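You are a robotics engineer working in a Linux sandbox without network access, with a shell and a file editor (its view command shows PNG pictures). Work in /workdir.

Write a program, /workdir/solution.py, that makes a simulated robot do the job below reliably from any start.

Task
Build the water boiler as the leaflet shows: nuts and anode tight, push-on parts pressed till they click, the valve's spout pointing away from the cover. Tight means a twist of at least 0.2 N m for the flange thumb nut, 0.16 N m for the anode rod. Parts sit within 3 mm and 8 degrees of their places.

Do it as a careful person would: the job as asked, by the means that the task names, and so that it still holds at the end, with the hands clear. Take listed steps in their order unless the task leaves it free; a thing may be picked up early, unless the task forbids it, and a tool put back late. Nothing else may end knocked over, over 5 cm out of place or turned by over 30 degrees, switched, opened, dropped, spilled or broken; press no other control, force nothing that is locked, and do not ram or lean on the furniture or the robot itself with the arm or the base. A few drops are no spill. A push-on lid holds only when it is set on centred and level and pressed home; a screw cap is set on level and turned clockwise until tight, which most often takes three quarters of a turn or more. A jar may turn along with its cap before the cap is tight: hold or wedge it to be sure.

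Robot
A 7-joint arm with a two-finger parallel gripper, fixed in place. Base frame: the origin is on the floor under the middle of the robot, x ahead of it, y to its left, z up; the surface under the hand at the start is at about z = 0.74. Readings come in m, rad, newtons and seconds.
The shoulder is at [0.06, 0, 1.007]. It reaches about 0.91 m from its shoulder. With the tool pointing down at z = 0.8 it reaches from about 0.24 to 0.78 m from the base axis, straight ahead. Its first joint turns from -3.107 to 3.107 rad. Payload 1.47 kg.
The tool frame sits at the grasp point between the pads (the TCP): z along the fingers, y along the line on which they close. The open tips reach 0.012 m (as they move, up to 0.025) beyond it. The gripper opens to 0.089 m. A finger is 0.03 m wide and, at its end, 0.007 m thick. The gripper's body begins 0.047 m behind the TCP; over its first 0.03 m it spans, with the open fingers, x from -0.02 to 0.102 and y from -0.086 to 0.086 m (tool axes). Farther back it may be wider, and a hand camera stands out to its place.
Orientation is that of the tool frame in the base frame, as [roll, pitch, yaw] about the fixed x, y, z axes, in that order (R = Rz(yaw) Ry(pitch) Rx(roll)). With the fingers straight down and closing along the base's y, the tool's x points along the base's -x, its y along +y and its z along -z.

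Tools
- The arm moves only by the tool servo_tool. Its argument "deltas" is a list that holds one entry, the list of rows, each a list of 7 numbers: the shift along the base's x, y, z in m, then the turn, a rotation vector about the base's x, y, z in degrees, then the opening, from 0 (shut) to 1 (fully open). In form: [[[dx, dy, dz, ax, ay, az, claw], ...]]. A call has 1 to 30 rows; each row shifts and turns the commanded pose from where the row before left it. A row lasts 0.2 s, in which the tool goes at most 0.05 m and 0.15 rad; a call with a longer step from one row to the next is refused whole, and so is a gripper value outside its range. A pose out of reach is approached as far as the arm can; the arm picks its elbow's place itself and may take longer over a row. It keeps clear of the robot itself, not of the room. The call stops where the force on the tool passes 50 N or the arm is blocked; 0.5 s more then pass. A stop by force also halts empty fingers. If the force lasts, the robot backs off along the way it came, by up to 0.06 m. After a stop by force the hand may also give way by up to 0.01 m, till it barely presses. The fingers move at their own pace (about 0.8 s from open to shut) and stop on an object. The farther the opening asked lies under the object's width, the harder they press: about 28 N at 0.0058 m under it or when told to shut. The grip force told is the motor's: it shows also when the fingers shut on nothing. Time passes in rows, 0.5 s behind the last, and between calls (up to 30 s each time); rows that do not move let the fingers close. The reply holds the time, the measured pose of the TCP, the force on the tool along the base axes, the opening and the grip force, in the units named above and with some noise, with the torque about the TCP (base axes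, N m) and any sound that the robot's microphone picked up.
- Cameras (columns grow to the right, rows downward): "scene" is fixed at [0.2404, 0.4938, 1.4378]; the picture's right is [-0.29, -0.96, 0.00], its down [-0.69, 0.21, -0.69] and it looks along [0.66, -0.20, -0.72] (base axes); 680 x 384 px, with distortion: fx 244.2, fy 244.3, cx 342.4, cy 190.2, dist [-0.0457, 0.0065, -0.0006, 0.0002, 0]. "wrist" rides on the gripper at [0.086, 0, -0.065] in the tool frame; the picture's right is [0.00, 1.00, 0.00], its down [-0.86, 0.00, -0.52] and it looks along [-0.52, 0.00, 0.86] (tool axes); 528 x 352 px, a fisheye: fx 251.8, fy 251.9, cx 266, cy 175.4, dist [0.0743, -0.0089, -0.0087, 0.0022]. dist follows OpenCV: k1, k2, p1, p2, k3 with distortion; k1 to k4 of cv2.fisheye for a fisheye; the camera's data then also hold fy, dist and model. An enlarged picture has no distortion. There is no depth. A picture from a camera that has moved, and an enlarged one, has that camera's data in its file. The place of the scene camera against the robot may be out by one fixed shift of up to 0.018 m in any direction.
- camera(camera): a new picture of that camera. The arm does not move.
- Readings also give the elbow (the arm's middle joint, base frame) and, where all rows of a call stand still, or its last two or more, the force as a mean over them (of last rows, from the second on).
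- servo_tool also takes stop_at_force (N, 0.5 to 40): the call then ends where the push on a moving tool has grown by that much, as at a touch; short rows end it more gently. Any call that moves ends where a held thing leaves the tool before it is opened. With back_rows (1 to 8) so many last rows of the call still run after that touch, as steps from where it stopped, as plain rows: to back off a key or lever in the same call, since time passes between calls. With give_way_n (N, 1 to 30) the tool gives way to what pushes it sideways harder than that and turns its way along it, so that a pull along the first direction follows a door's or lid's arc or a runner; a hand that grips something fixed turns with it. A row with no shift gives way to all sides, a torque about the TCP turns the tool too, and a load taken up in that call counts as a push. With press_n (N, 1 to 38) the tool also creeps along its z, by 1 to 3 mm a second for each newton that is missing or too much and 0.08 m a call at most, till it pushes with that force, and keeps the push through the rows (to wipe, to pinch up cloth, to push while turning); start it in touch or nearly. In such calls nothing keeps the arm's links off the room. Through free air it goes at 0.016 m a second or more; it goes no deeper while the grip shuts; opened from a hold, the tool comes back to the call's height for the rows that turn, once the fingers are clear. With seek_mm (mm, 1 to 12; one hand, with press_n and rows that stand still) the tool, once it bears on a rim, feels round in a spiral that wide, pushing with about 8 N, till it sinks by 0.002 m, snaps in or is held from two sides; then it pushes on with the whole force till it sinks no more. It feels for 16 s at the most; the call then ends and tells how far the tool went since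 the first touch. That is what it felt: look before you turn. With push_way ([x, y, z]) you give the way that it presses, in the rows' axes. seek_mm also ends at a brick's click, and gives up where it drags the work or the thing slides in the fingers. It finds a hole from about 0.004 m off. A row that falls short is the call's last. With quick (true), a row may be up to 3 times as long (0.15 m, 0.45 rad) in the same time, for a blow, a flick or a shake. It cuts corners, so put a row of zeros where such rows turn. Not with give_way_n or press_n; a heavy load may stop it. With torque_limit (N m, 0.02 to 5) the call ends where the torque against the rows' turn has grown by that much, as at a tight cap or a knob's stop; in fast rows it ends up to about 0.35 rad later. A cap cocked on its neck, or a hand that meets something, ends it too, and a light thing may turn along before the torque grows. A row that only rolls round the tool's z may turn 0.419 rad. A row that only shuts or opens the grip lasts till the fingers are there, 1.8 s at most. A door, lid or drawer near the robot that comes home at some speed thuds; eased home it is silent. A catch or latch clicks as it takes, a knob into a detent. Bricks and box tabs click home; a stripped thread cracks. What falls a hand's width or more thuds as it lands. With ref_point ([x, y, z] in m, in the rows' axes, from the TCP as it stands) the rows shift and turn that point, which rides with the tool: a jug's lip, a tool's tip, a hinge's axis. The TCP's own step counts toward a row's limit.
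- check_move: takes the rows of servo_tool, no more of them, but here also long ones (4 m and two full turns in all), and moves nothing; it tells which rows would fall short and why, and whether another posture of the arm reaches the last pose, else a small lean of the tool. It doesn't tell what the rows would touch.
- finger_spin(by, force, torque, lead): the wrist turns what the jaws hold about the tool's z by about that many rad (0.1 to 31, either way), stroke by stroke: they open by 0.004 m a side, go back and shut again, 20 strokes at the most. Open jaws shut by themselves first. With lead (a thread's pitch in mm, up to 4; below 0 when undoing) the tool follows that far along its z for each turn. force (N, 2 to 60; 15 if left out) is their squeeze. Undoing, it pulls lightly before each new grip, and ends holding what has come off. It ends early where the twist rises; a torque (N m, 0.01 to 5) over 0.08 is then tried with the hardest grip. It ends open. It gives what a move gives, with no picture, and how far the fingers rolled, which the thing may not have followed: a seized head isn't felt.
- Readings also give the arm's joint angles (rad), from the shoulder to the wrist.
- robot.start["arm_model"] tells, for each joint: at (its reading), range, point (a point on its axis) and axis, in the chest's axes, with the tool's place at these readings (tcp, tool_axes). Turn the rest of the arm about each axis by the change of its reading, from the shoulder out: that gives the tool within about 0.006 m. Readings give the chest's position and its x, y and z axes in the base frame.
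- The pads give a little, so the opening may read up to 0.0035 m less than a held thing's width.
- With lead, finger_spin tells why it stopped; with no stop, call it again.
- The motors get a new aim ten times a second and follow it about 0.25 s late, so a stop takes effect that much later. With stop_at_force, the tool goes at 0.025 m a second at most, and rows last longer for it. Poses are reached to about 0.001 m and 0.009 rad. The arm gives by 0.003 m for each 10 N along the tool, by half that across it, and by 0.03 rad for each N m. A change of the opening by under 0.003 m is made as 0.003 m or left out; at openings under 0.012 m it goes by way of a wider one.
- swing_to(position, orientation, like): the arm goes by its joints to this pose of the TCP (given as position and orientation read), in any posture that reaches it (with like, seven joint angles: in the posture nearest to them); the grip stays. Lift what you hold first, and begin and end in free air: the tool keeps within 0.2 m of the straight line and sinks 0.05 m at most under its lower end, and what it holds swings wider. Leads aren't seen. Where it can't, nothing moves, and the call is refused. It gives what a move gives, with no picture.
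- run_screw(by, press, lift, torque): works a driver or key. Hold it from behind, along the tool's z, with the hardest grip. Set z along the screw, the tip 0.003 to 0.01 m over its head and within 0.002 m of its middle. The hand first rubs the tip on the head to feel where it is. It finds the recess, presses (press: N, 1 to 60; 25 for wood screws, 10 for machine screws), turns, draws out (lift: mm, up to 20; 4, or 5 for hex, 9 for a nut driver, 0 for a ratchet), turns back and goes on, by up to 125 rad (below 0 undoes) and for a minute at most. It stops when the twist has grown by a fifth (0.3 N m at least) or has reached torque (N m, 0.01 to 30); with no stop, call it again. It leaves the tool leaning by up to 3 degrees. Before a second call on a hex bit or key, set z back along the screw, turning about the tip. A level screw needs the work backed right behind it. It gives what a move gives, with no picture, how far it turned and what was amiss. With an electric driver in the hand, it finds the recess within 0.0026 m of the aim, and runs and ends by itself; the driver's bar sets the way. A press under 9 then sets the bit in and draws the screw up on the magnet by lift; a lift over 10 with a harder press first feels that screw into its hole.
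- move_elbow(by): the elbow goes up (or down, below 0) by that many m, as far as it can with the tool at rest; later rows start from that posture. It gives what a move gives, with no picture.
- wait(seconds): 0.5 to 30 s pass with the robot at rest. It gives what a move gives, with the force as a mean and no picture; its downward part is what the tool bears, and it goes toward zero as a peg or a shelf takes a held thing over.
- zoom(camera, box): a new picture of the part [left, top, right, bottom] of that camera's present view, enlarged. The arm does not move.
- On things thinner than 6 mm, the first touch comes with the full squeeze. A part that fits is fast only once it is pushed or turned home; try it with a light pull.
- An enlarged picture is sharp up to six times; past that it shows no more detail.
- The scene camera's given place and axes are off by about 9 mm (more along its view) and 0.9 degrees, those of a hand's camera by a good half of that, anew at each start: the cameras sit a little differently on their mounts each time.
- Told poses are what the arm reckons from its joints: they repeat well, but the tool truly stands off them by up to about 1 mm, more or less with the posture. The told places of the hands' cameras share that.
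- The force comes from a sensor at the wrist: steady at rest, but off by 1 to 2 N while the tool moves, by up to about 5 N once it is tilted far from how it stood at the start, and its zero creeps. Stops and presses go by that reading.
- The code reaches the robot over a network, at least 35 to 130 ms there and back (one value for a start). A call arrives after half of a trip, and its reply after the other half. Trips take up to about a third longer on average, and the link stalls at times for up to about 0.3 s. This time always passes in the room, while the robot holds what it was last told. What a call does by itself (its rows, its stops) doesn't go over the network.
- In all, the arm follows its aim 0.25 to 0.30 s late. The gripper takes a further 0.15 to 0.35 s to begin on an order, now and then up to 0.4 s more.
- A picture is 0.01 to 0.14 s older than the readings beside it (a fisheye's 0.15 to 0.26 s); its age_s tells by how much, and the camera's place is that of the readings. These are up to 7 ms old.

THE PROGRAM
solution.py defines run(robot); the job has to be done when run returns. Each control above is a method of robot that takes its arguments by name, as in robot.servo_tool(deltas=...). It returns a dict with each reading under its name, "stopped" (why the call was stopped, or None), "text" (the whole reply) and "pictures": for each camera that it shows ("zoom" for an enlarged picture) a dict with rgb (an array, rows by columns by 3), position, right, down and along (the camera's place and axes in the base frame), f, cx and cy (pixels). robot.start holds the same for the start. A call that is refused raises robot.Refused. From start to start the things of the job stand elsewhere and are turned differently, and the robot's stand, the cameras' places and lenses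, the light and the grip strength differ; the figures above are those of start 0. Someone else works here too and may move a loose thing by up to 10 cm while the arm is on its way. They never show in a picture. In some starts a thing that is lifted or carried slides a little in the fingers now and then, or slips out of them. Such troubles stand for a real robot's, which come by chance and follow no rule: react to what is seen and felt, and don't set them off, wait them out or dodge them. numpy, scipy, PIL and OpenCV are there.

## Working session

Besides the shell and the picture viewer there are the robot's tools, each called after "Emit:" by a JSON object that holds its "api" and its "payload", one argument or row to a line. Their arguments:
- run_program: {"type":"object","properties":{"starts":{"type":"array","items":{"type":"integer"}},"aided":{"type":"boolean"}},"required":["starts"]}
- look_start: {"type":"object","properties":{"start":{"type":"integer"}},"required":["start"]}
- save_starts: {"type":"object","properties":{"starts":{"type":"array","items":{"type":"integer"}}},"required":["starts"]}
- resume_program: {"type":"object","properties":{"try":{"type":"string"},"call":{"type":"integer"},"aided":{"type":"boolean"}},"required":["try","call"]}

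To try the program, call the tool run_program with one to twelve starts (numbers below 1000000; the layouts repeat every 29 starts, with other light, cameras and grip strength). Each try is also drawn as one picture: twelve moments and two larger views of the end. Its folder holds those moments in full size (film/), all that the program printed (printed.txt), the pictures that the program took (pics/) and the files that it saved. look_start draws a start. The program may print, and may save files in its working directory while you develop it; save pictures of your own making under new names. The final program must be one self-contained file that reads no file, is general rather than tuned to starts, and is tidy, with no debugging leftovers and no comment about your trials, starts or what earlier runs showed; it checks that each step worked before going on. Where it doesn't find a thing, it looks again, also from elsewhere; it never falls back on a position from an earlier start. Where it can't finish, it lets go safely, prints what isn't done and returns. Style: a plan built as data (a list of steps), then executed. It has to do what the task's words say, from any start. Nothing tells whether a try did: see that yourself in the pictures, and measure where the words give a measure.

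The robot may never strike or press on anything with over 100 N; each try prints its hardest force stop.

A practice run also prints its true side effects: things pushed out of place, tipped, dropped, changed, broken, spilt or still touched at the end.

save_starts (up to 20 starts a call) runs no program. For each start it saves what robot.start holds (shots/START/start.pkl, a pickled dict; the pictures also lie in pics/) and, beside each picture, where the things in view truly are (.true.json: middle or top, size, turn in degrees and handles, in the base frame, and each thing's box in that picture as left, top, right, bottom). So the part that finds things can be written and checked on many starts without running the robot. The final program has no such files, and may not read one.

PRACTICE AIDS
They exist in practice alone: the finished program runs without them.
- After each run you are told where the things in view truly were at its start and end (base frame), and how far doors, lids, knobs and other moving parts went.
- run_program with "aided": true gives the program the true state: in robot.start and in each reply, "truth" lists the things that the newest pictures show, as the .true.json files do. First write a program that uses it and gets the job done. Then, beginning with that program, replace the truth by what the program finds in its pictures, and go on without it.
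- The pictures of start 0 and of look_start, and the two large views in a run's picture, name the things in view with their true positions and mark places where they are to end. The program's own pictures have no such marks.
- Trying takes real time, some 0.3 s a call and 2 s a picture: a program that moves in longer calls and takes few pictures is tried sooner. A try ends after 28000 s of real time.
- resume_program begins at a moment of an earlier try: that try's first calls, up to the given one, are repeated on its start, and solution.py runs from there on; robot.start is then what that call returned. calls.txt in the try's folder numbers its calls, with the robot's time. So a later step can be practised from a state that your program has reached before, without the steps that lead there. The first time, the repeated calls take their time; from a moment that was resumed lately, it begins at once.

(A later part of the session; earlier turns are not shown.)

```bash
cd /workdir && cat src/30_fit.py src/40_arm.py src/60_find.py
```

```text
# ---------------------------------------------------------------- pictures and shape fitting

class Picture:
    """An enlarged (pinhole) picture of the wrist camera, with the hand as it stood."""

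    def __init__(self, data, told_mount, mount, width, tint=(0, 0, 0)):
        self.rgb = np.asarray(data["rgb"], np.uint8)
        self.f, self.centre = data["f"], np.array([data["cx"], data["cy"]])
        self.tool = camera_pose(data) @ inverse(told_mount)
        self.width, self.tint = width, np.float32(tint)
        self.smooth = np.log(cv2.GaussianBlur(np.float32(self.rgb), (0, 0), 0.7) + 25)
        self.remount(mount)

    def remount(self, mount):
        self.camera = self.tool @ mount
        self.eye = self.camera[:3, 3]

    def project(self, points):
        p = (np.asarray(points) - self.eye) @ self.camera[:3, :3]
        return p[..., :2] / np.maximum(p[..., 2:], 1e-3) * self.f + self.centre

    def rays(self, pixels):
        flat = (np.asarray(pixels, float) - self.centre) / self.f
        return unit(np.concatenate([flat, np.ones_like(flat[..., :1])], -1) @ self.camera[:3, :3].T)

    def on_plane(self, pixels, z):
        rays = self.rays(pixels)
        return self.eye + rays * ((z - self.eye[2]) / np.minimum(rays[..., 2:], -1e-3))

    def holds(self, pixels, margin=2):
        size = np.array(self.rgb.shape[1::-1])
        return ((pixels > margin) & (pixels < size - 1 - margin)).all(-1)

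    @property
    def tones(self):
        """Each pixel's brightness, yellowness and redness; the last two count from the table's tint."""
        red, green, blue = cv2.split(np.log(cv2.GaussianBlur(np.float32(self.rgb), (0, 0), 0.8) + 12))
        return np.dstack([green, green - blue, red - green]) - self.tint

    def likeness(self):
        """For each colour, a half-size picture of how like it the pixels are, from 0 to 255."""
        tones, odds = self.tones[::2, ::2].copy(), {}
        for colour, numbers in COLOURS.items():
            spread = np.zeros((3, 3))
            spread[np.tril_indices(3)] = numbers[3:]
            off = cv2.transform(tones, np.linalg.inv(spread) @ np.c_[np.eye(3), -np.array(numbers[:3])])
            odds[colour] = (1 + np.einsum("ijk,ijk->ij", off, off) / 6) ** -2.25 / np.float32(np.linalg.det(spread) ** 0.5)
        best = functools.reduce(np.maximum, odds.values())
        dark_spot = cv2.morphologyEx(tones[..., 0], cv2.MORPH_BLACKHAT, cv2.getStructuringElement(cv2.MORPH_ELLIPSE, (13, 13)))
        odds["hole"] = np.maximum(odds["hole"], best * np.clip(2.5 * dark_spot - 0.5, 0, 1))
        odds["brass"] = np.maximum(odds["brass"], 0.4 * odds["white"])  # glare bleaches brass
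        return {colour: np.uint8(255 * odd / best) for colour, odd in odds.items()}

    def pixel_size(self, point):
        return max((point - self.eye) @ self.camera[:3, 2], 0.03) / self.f

    def sees(self, points, others=()):
        """Which points lie in the picture and are hidden neither by the hand nor by the others."""
        far, rays = norm(points - self.eye), unit(points - self.eye)
        seen = self.holds(self.project(points))
        for shape, pose in [(hand_at(self.width).shape, self.tool), *others]:
            seen[seen] = shape.cast(pose, self.eye, rays[seen])[0] > far[seen]
        return seen


def colour_match(pictures, shape, pose, others=()):
    """How well the pictures show the shape's colours where it is in view, from 0 to 1."""
    values = {}
    for picture in pictures:
        pixels = picture.project(apply(pose, shape.skin))
        pixels = np.random.default_rng(0).uniform(pixels.min(0), pixels.max(0), (900, 2))
        rays = picture.rays(pixels)
        far, which = shape.cast(pose, picture.eye, rays)
        seen = which >= 0
        seen[seen] = picture.sees(picture.eye + rays[seen] * far[seen, None], others)
        for k, (column, row) in zip(which[seen], np.rint(pixels[seen] / 2).astype(int)):
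            colour = shape.solids[k].colour
            values.setdefault(colour, []).append(picture.likeness[colour][row, column] / 255)
    groups = [group for colour, group in values.items() if colour != "hole"]
    return np.average([np.mean(g) for g in groups], weights=[len(g) ** 0.5 for g in groups]) if groups else 0.0


def camera_pose(data):
    axes = np.column_stack([data["right"], data["down"], data["along"]])
    return pose_of(data["position"], Rotation.from_matrix(axes).as_matrix())


def sample(image, pixels):
    pixels = np.asarray(pixels, np.float32)
    return cv2.remap(image, pixels[..., 0], pixels[..., 1], cv2.INTER_LINEAR, borderMode=cv2.BORDER_REPLICATE)


class Outline:
    """The visible edges of a posed shape in one picture, and the contrast found across them."""

    STEP = 0.5

    def __init__(self, picture, shape, pose, span, others=(), count=500):
        middle = apply(pose, shape.middle)
        size = picture.pixel_size(middle)
        edges = shape.edges(pose, picture.eye, max(3 * size, shape.reach / 60))
        self.index = np.flatnonzero(picture.sees(edges[:, :3] + 0.12 * MM * edges[:, 6:], [(shape, pose), *others]))
        self.index = self.index[::len(self.index) // count + 1]
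        edges = edges[self.index]
        self.points, self.pixels = edges[:, :3], picture.project(edges[:, :3])
        along = unit(picture.project(edges[:, :3] + 0.1 * MM * edges[:, 3:6]) - self.pixels)
        self.across = along[:, ::-1] * [1, -1]
        self.offsets = np.arange(-span, span + self.STEP / 2, self.STEP)
        self.contrast = np.zeros((len(edges), len(self.offsets)))
        self.border = np.zeros(len(edges), bool)
        local = (self.points - picture.eye) @ picture.camera[:3, :3]
        slope = np.c_[self.across, -(self.across * local[:, :2]).sum(1) / local[:, 2]] * picture.f / local[:, 2:]
        self.slope = slope @ picture.camera[:3, :3].T
        if not len(edges):
            return
        steps = np.r_[self.offsets[0] - self.STEP, self.offsets, self.offsets[-1] + self.STEP]
        line = self.pixels[:, None] + steps[:, None] * self.across[:, None]
        profile = sum(sample(picture.smooth, line + k * along[:, None]) for k in (-1.3, 0, 1.3)) / 3
        self.contrast = norm(profile[:, 2:] - profile[:, :-2]) * picture.holds(line[:, 1:-1], 1)
        colours = np.array([s.colour for s in shape.solids] + ["table"])
        sides = [colours[shape.cast(pose, picture.eye, picture.rays(self.pixels + k * self.across))[1]] for k in (-1.5, 1.5)]
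        self.border = sides[0] != sides[1]
        self.weight = np.where(self.border, 1.0, 0.3)

    def motion(self, frame):
        """Pixels that each edge moves across itself per shift along and turn about the frame's axes."""
        return np.c_[self.slope @ frame[:3, :3], np.cross(self.points - frame[:3, 3], self.slope) @ frame[:3, :3]]

    def strength(self):
        return self.contrast ** 2 / (self.contrast ** 2 + 0.06 ** 2)

    def nearest(self, spread):
        """Offset and strength of the best edge near each point."""
        c = self.contrast
        peak = (c[:, 1:-1] >= c[:, :-2]) & (c[:, 1:-1] > c[:, 2:])
        worth = peak * np.sqrt(c[:, 1:-1]) * np.exp(-0.5 * (self.offsets[1:-1] / spread) ** 2)
        rows, best = np.arange(len(c)), worth.argmax(1) + 1
        before, top, after = c[rows, best - 1], c[rows, best], c[rows, best + 1]
        fine = np.clip(0.5 * (after - before) / np.maximum(2 * top - before - after, 1e-6), -0.5, 0.5)
        return self.offsets[best] + fine * self.STEP, self.strength()[rows, best] * (worth.max(1) > 0)


def moved(pose, frame, step):
    """The pose after a shift along and a turn about the axes of frame."""
    return frame @ shift(*step[:3]) @ turn(*step[3:]) @ inverse(frame) @ pose


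def fit_shape(pictures, shape, pose, play, axes=None, others=(), pivot=None):
    """Moves a pose till the shape's edges lie on the edges in the pictures.

    play holds how far the pose may be out: three shifts in mm and three turns in degrees, along and
    about axes. Returns the pose and the share of the shape's borders that the pictures bear out.
    """
    play = np.array(play, float) * np.repeat([MM, DEG], 3)
    pivot = shape.middle if pivot is None else pivot
    chance = np.random.default_rng(0)
    total = np.zeros(6)

    def outlines(span):
        frame = pose_of(apply(pose, pivot), None if axes is None else axes[:3, :3])
        found = [Outline(p, shape, pose, span, others) for p in pictures]
        return frame, [o for o in found if len(o.points) > 3]

    frame, found = outlines(1)
    if not found:
        return pose, 0.0
    blur = max(np.sqrt(np.mean((o.motion(frame) * play) ** 2, 0).sum()) for o in found)
    share = 1.0
    while blur * share > 1.0:
        frame, found = outlines(min(np.ceil(2.2 * blur * share), 60))
        steps = chance.uniform(-1.6, 1.6, (700, 6)) * play * share
        steps[0] = 0
        worth = -0.004 * (((total + steps) / (play + 1e-9)) ** 2).sum(1) * sum(o.weight.sum() for o in found)
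        for o in found:
            wide = max(1.0, 0.22 * blur * share) / o.STEP
            strength = ndimage.maximum_filter1d(np.sqrt(o.strength() * np.minimum(o.contrast / 0.2, 1)), int(wide) | 1, 1)
            strength = ndimage.gaussian_filter1d(strength, wide / 2, 1, mode="constant")
            columns = np.clip((steps @ o.motion(frame).T - o.offsets[0]) / o.STEP + 0.5, 0, len(o.offsets) - 1).astype(int)
            worth += strength[np.arange(len(o.points)), columns] @ o.weight
        step = steps[worth.argmax()]
        pose, total, share = moved(pose, frame, step), total + step, share * 0.5
    for spread in (2.5, 1.8, 1.3, 1.0):
        frame, found = outlines(5)
        normal, pull = np.eye(6), -total / (play + 1e-12)
        for o in found:
            offset, strength = o.nearest(spread)
            weight = o.weight * strength / (1 + (offset / spread) ** 2) ** 2
            motion = o.motion(frame) * play
            normal += motion.T @ (motion * weight[:, None])
            pull += motion.T @ (offset * weight)
        step = np.linalg.solve(normal, pull) * play
        pose, total = moved(pose, frame, step), total + step
    borne = [((np.abs(o.nearest(1.0)[0]) < 1.5) * o.nearest(1.0)[1])[o.border] for o in outlines(4)[1]]
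    borne = np.concatenate([np.zeros(3), *borne])
    return pose, float(borne.mean())


def fit_mount(pictures, shape, pose, told_mount):
    """The camera's true place on the hand, and the shape's pose, from pictures taken all round it."""
    play = np.r_[[8 * MM] * 3, [DEG] * 3, 20 * MM, 20 * MM, 3 * MM, 0.05 * DEG, 0.05 * DEG, 5 * DEG]
    first, guess = pose, np.zeros(12)

    def unpack(values):
        step = values * play
        return moved(told_mount, told_mount, step[:6]), moved(first, first, step[6:])

    def misses(values, sightings):
        mount, pose = unpack(values)
        for picture in pictures:
            picture.remount(mount)
        return np.concatenate([values, *[trust * (picture.project(apply(pose, points)) - pixels).ravel()
                                         for picture, points, pixels, trust in sightings]])

    for slack in (1.4, 0.35, 0.07):
        sightings = []
        for picture in pictures:
            seen, trust = fit_shape([picture], shape, pose, slack * np.array([8, 8, 6, 0.7, 0.7, 1.5]))
            outline = Outline(picture, shape, seen, 1, count=40)
            sightings.append((picture, apply(inverse(seen), outline.points), outline.pixels, trust ** 2))
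        guess = least_squares(misses, guess, loss="soft_l1", args=(sightings,)).x
        misses(guess, sightings)
        mount, pose = unpack(guess)
    return mount, pose, np.median([sighting[3] for sighting in sightings]) ** 0.5


# ---------------------------------------------------------------- the arm

FULL_OPENING = 0.0887
MAST = np.array([-0.11, 0.17])
WRIST = np.array([0, 0, -0.247])
STILL = np.zeros(6)
GIVE = np.array([0.2, 0.2, 0.45]) * MM   # how far the arm yields to a newton


def hand_down(yaw, lean=0.0):
    """The tool pointing down with its camera toward yaw; lean swings the fingers to the camera's side."""
    return turn(z=yaw) @ turn(x=np.pi) @ turn(y=lean)


class Kinematics:
    """The arm's joints, kept with the elbow up and with little twist in the upper arm and forearm."""

    TWIST = np.array([0, 0, 1, 0, 0.25, 0, 0])

    def __init__(self, start):
        model, chest = start["arm_model"], np.array(start["chest position"])
        self.reading, self.limits = np.array(model["at"]), np.array(model["range"])
        self.points, self.axes = np.array(model["point"]) + chest, unit(model["axis"])
        self.tool = pose_of(np.array(model["tcp"]) + chest, Rotation.from_matrix(np.array(model["tool_axes"]).T).as_matrix())
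        self.shoulder = self.points[0]
        self.limits[3, 1] += 0.08   # the elbow needs less to spare where it folds

    def forward(self, joints):
        """The tool's pose, and a point and the axis of each joint."""
        turns = Rotation.from_rotvec(self.axes * (joints - self.reading)[:, None]).as_matrix()
        rotation, offset, points, axes = np.eye(3), np.zeros(3), np.empty((7, 3)), np.empty((7, 3))
        for k in range(7):
            points[k], axes[k] = rotation @ self.points[k] + offset, rotation @ self.axes[k]
            rotation = rotation @ turns[k]
            offset = points[k] - rotation @ self.points[k]
        return pose_of(offset, rotation) @ self.tool, points, axes

    def solve(self, pose, spare=0.12):
        """Joint angles that reach the pose with so many radians to spare, or None."""
        behind = apply(pose, WRIST) - self.shoulder
        if not 0.1 + spare / 3 < norm(behind) < 0.74:
            return None
        joints = np.array([heading(behind), 0.1, 0, 1.5, 0, 1.3, 0])
        joints[6] = heading(self.forward(joints)[0][:3, :3].T @ pose[:3, 0])
        for _ in range(25):
            reached, points, axes = self.forward(joints)
            miss = np.r_[pose[:3, 3] - reached[:3, 3], 0.3 * turn_between(reached, pose)]
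            if norm(miss) < 2e-4:
                break
            left, gains, right = np.linalg.svd(np.vstack([np.cross(axes, reached[:3, 3] - points).T, 0.3 * axes.T]))
            step, idle = right[:6].T @ (left.T @ miss * gains / (gains ** 2 + 1e-4)), right[6]
            step -= 0.6 * idle * (idle @ (self.TWIST * (joints + step))) / (idle @ (self.TWIST * idle) + 0.02)
            joints += step * min(1, 0.5 / np.abs(step).max())
        else:
            return None
        joints[6] = wrap(joints[6])
        room = np.r_[joints - self.limits[:, 0], self.limits[:, 1] - joints, joints[3] - 0.47, joints[5] + 1.32,
                     3 * (norm(points[3, :2] - MAST) - 0.07)]
        return joints if room.min() > spare else None

    def forearm(self, joints):
        """Points on the wrist's housing and the forearm, but for those by the shoulder, which the robot minds itself."""
        _, points, axes = self.forward(joints)
        back = axes[4] * np.sign(axes[4] @ (points[3] - points[4]))
        ways = (0.045 * axes[5], -0.045 * axes[5], *np.outer(np.arange(5), 0.06 * back))
        skin = np.vstack([ball(points[4] + way, 0.05) for way in ways])
        return skin[norm(skin[:, :2] - self.shoulder[:2]) > 0.11]


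class Arm:
    """The robot's controls, with a record of where the tool is and where it is aimed."""

    def __init__(self, robot):
        self.robot, self.kinematics = robot, Kinematics(robot.start)
        self.lens = robot.start["pictures"]["wrist"]
        self.heard, self.tint, self.free_force = "", np.zeros(3), np.zeros(3)
        self.note(robot.start)
        self.aim, self.doubt = self.pose, 1.0
        self.opening = min(self.width, FULL_OPENING)
        self.told_mount = self.mount = inverse(self.pose) @ camera_pose(self.lens)

    def note(self, reply):
        self.reply, self.stopped = reply, reply["stopped"]
        self.pose = pose_of(reply["position"], Rotation.from_euler("xyz", reply["orientation"]).as_matrix())
        self.joints, self.width = np.array(reply["joint angles"]), reply["gripper_width"]
        self.force, self.torque = np.array(reply["force"]), np.array(reply["wrist_torque"])
        self.heard += reply["text"]

    def call(self, control, **arguments):
        self.note(getattr(self.robot, control)(**arguments))

    def lose_aim(self):
        """After a touch the robot has set its own aim; take the reading till free moves tell better."""
        self.aim, self.doubt = self.pose, 4.0

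    def rows(self, rows, **options):
        claw = float(np.clip(self.opening / FULL_OPENING, 0, 1))
        self.call("servo_tool", deltas=[[[*map(float, row), claw] for row in rows]], **options)

    def move(self, *poses, step=0.025, rest=1, free=True, **options):
        """Moves the tool straight through the poses; returns False if it did not get there."""
        rows, goal = [], poses[-1]
        for last, pose in zip([self.aim, *poses], poses):
            way, rotation = pose[:3, 3] - last[:3, 3], turn_between(last, pose)
            count = int(max(1, np.ceil(norm(way) / step), np.ceil(norm(rotation) / 0.14)))
            rows += [np.r_[way, rotation / DEG] / count] * count
        rows += [STILL] * rest
        for first in range(0, len(rows), 30):
            self.rows(rows[first:first + 30], **options)
            if self.stopped:
                break
        if self.stopped or norm(self.pose[:3, 3] - goal[:3, 3]) > 4 * MM or norm(turn_between(self.pose, goal)) > 3 * DEG:
            self.lose_aim()
            return False
        self.aim = goal
        if free and self.doubt:
            share = self.doubt / (self.doubt + 1)
            self.aim = pose_of(goal[:3, 3] + share * (self.pose[:3, 3] - goal[:3, 3]),
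                               (turn(*share * turn_between(goal, self.pose)) @ goal)[:3, :3])
            self.doubt = share
        return True

    def nudge(self, way):
        """Shifts the aim of a tool that bears on something."""
        self.rows([np.r_[way, 0, 0, 0], STILL, STILL])

    def weigh(self):
        """Comes to rest in free air and takes the force there as the zero for what follows."""
        self.rows([STILL, STILL])
        self.free_force = self.force

    @property
    def push(self):
        return self.force - self.free_force

    def relax(self):
        """Gives way till the tool hardly pushes on anything."""
        for _ in range(5):
            if norm(self.push * [1, 1, 0.5]) > 3:
                self.nudge(self.push * GIVE)
        self.lose_aim()

    def swing(self, goal, joints):
        """Goes by the joints to the goal; returns False if that was refused or stopped."""
        angles = Rotation.from_matrix(goal[:3, :3]).as_euler("xyz")
        try:
            self.call("swing_to", position=goal[:3, 3].tolist(), orientation=angles.tolist(), like=joints.tolist())
        except self.robot.Refused:
            return False
        self.aim, self.doubt = goal, 0.0
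        if self.stopped or norm(self.pose[:3, 3] - goal[:3, 3]) > 3 * MM:
            self.lose_aim()
        return not self.stopped

    def fingers(self, opening):
        self.opening = float(np.clip(opening, 0, FULL_OPENING))
        self.rows([STILL])

    def look(self, points):
        """An enlarged picture of the wrist camera that holds these points."""
        local = apply(inverse(self.pose @ self.mount), points)
        local[:, 2] = np.maximum(local[:, 2], 0.01)
        lens = self.lens
        matrix = np.array([[lens["f"], 0, lens["cx"]], [0, lens["fy"], lens["cy"]], [0, 0, 1]])
        pixels = cv2.fisheye.projectPoints(local[None], np.zeros(3), np.zeros(3), matrix, np.array(lens["dist"], float))[0][0]
        size = np.array(lens["rgb"].shape[1::-1])
        half = np.minimum(np.maximum(np.ptp(pixels, axis=0) / 2, 45), size / 2)
        centre = np.clip((pixels.min(0) + pixels.max(0)) / 2, half, size - half)
        return self.enlarge([*(centre - half), *(centre + half)])

    def enlarge(self, box):
        reply = self.robot.zoom(camera="wrist", box=[float(side) for side in box])
        self.heard += reply["text"]
        return Picture(reply["pictures"]["zoom"], self.told_mount, self.mount, self.width, self.tint)


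def ball(centre, radius, ways=unit([w for w in itertools.product((-1, 0, 1), repeat=3) if any(w)])):
    """Points that stand for a ball."""
    return centre + radius * ways


# ---------------------------------------------------------------- finding things

CELL, GRID_CORNER, GRID = 2 * MM, np.array([-0.6, -1.1]), np.array([950, 1150])


def cell_of(points):
    return np.clip(np.rint((points[..., :2] - GRID_CORNER) / CELL), 0, GRID - 1).astype(int)


def place_of(cells):
    return GRID_CORNER + CELL * np.asarray(cells)


def cells_inside(corners):
    return cv2.fillConvexPoly(np.zeros(GRID, np.uint8), np.int32(np.rint((corners - GRID_CORNER) / CELL))[:, ::-1].copy(), 1)


def distance_to_zero(cells):
    return cv2.distanceTransform(np.uint8(cells), cv2.DIST_L2, 5) * CELL


class TopView:
    """The table as seen from straight above, put together from several pictures."""

    def __init__(self, pictures):
        self.pictures = pictures
        self.unexplained = [np.full(p.likeness["table"].shape, 255, np.uint8) for p in pictures]
        for picture, mask in zip(pictures, self.unexplained):
            self.blank(picture, mask, hand_at(picture.width).shape, picture.tool)

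    @staticmethod
    def blank(picture, mask, shape, pose):
        for skin in shape.skins:
            points = apply(pose, skin)
            points = points[(points - picture.eye) @ picture.camera[:3, 2] > 0.02]
            if len(points):
                cv2.fillConvexPoly(mask, cv2.convexHull(np.int32(np.rint(picture.project(points) / 2))), 0)

    def explain(self, shape, pose):
        """Leaves the pixels of a known thing out of all later searches."""
        for picture, mask in zip(self.pictures, self.unexplained):
            self.blank(picture, mask, shape, pose)

    def layer(self, colour, z):
        """How like a colour the level plane at height z looks, by cells along x and y."""
        sums = np.zeros((*GRID, 2), np.float32)
        for picture, mask in zip(self.pictures, self.unexplained):
            rows, columns = picture.rgb.shape[:2]
            corners = picture.on_plane([(0, 0), (columns, 0), (0, rows), (columns, rows)], z)[:, :2]
            cells = cell_of(corners)
            low, size = cells.min(0), np.ptp(cells, axis=0)
            if size.min() > 0:
                plane = np.column_stack([(0, CELL, 0), (CELL, 0, 0), np.r_[place_of(low), z] - picture.eye])
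                lens = np.array([[picture.f, 0, picture.centre[0]], [0, picture.f, picture.centre[1]], [0, 0, 2]])
                sums[low[0]:low[0] + size[0], low[1]:low[1] + size[1]] += cv2.warpPerspective(
                    np.dstack([picture.likeness[colour] & mask, mask]), lens @ picture.camera[:3, :3].T @ plane,
                    (int(size[1]), int(size[0])), flags=cv2.INTER_LINEAR | cv2.WARP_INVERSE_MAP)
        return sums[..., 0] / np.maximum(sums[..., 1], 255)

    def guesses(self, thing, rest, floor, area, count):
        """The likeliest poses in the area of a thing that lies in some way at height floor, each with its score."""
        patches, anchor, yaws = pattern(thing.shape, rest)
        size = thing.shape.reach / CELL
        stride = max(1, int(size / 20))
        layers = [self.layer(patch.colour, floor + patch.height) for patch in patches]
        likely = (cv2.blur(layers[0], (2 * stride + 1,) * 2) * area)[::stride, ::stride]
        cells = np.argwhere(likely > 0.2)
        cells = cells[np.argsort(-likely[tuple(cells.T)])[:30000]] * stride
        index = cells @ [GRID[1], 1]

        def score(index, yaw, every):
            product = 1.0
            for layer, patch in zip(layers, patches):
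                steps = np.rint(patch.probes[::every] @ turn(z=yaw)[:2, :2].T / CELL).astype(int) @ [GRID[1], 1]
                shown = layer.take(index[:, None] + steps, mode="clip") @ patch.signs[::every] * every
                product = product * np.maximum(0.95 * shown + 0.05, 0.02) ** patch.weight
            return product

        scores = np.zeros((len(cells), len(yaws)))
        for k, yaw in enumerate(yaws):
            best = np.argsort(-score(index, yaw, 6))[:10000 // len(yaws)]
            scores[best, k] = score(index[best], yaw, 1)
        if thing.kind == "leaflet":
            scores *= np.abs(wrap(yaws - heading(place_of(cells).T)[:, None])) < 40 * DEG
        found = []
        while len(found) < count and scores.size and scores.max() > 0.12:
            best, k = np.unravel_index(scores.argmax(), scores.shape)
            found.append((scores[best, k], standing_at(*place_of(cells[best]), floor, yaws[k]) @ anchor))
            near = norm(cells - cells[best]) < max(0.6 * size, 8)
            scores[np.ix_(near, np.abs(wrap(yaws - yaws[k])) < 2)] = 0
        return found


@dataclass
class Patch:
    """An area of one colour. Probes with a sign below zero lie just outside it, where the colour should end."""
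    colour: str
    height: float
    probes: np.ndarray
    signs: np.ndarray
    weight: float


@functools.lru_cache(maxsize=None)
def pattern(shape, rest):
    """A lying thing from above: its patches, its pose at them, and the turns that are worth trying."""
    pose = resting(shape, rest)
    axis, step = np.linspace(*(1.15 * shape.reach + 10 * MM) * np.array([-1, 1]), 121, retstep=True)
    flat = np.stack(np.meshgrid(axis, axis, indexing="ij"), -1).reshape(-1, 2)
    heights, which = shape.from_above(pose, flat)
    colours = np.array([s.colour for s in shape.solids] + [""])[which]
    bands = np.rint((heights - np.median(heights[which >= 0])) / 0.04)

    def depth(mask):
        return ndimage.distance_transform_edt(mask.reshape(121, 121)).ravel() * step

    def telling(mask):
        return np.sqrt(mask.sum()) * (0.1 if colours[mask][0] == "wood" else 1)

    masks = [(colours == c) & (bands == b) for c, b in sorted(set(zip(colours, bands))) if c]
    masks = [mask for mask in masks if mask.sum() * step ** 2 > 30 * MM ** 2 and heights[mask].mean() < 0.14]
    masks.sort(key=telling, reverse=True)
    deepest = flat[depth(masks[0]) > 0.8 * depth(masks[0]).max()]
    centre = deepest[norm(deepest - deepest.mean(0)).argmin()]
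    chance, patches = np.random.default_rng(0), []
    for mask in masks:
        colour, weight = colours[mask][0], telling(mask) / sum(map(telling, masks))
        round_it = (depth(~mask) > 2 * MM) & (depth(~mask) < 6 * MM + 0.1 * shape.reach) & (colours != colour) & (colour != "table")
        probes = np.vstack([chance.choice(flat[m], 60) for m in (mask, round_it) if m.any()]) - centre
        patches.append(Patch(colour, heights[mask].mean(), probes, np.repeat([1, -0.8], 60)[:len(probes)] / 60, weight))
    turned = rest[0] % 180 or shape is SHAPES["valve"] or any(isinstance(s, Block) for s in shape.solids)
    yaws = np.linspace(0, 2 * np.pi, int(np.clip(shape.reach / MM, 20, 72)) if turned else 1, endpoint=False)
    return patches, shift(*-centre) @ pose, yaws


def table_tint(pictures):
    """The yellowness and redness of the commonest warm colour in the pictures."""
    tones = np.concatenate([p.tones[::4, ::4, 1:].reshape(-1, 2) for p in pictures])
    counts, bins, _ = np.histogram2d(*tones.T, 100, [[-0.2, 0.8]] * 2, weights=np.clip(tones.sum(1), 0, 1) ** 3)
    peak = np.unravel_index(ndimage.gaussian_filter(counts, 1.5).argmax(), counts.shape)
    return np.float32([0, *(bins[list(peak)] + 0.005)])


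def table_outline(view):
    """The corners of the table top."""
    bare = np.uint8(cv2.blur(view.layer("table", TABLE_Z), (5, 5)) > 0.6)
    bare = cv2.morphologyEx(bare, cv2.MORPH_OPEN, np.ones((15, 15), np.uint8))
    _, labels, stats, _ = cv2.connectedComponentsWithStats(cv2.dilate(bare, np.ones((31, 31), np.uint8)))
    if len(stats) < 2:
        raise Trouble("the table was not seen")
    cells = np.argwhere((labels == 1 + stats[1:, cv2.CC_STAT_AREA].argmax()) & (bare > 0))
    return place_of(cv2.boxPoints(cv2.minAreaRect(np.int32(cells))))


def lying_frame(pose):
    """Level axes, with x along the heading of the pose's axis."""
    return turn(z=heading(pose[:3, 2]))


def measure(pictures, thing, pose, others, slack):
    """Fits a thing at rest, which may be slack mm from the pose; returns its pose and how sure that is."""
    shape = thing.shape
    skin = apply(pose, shape.skin[::len(shape.skin) // 60 + 1])
    others = [(s, p) for s, p in others if norm(apply(p, s.middle) - skin.mean(0)) < s.reach + shape.reach + 0.12]
    shown = sorted(((p.sees(skin, others).mean(), k) for k, p in enumerate(pictures)), reverse=True)
    pictures = [pictures[k] for share, k in shown[:3] if share > max(0.15, 0.6 * shown[0][0])]
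    if not pictures:
        return pose, 0.0
    lies, swing = abs(pose[2, 2]) < 0.95, min(slack * MM / shape.reach / DEG, 12)
    roll = 12 if lies and thing.kind == "valve" else 0
    rise = 3 if thing.kind == "element" else 1.5 if lies and thing.kind in ("anode", "thermostat") else 0.7
    pose, share = fit_shape(pictures, shape, pose, (slack, slack, rise, roll, 3 * lies, swing), lying_frame(pose), others)
    return pose, share * np.sqrt(min(1, colour_match(pictures, shape, pose, others) / 0.6))
```

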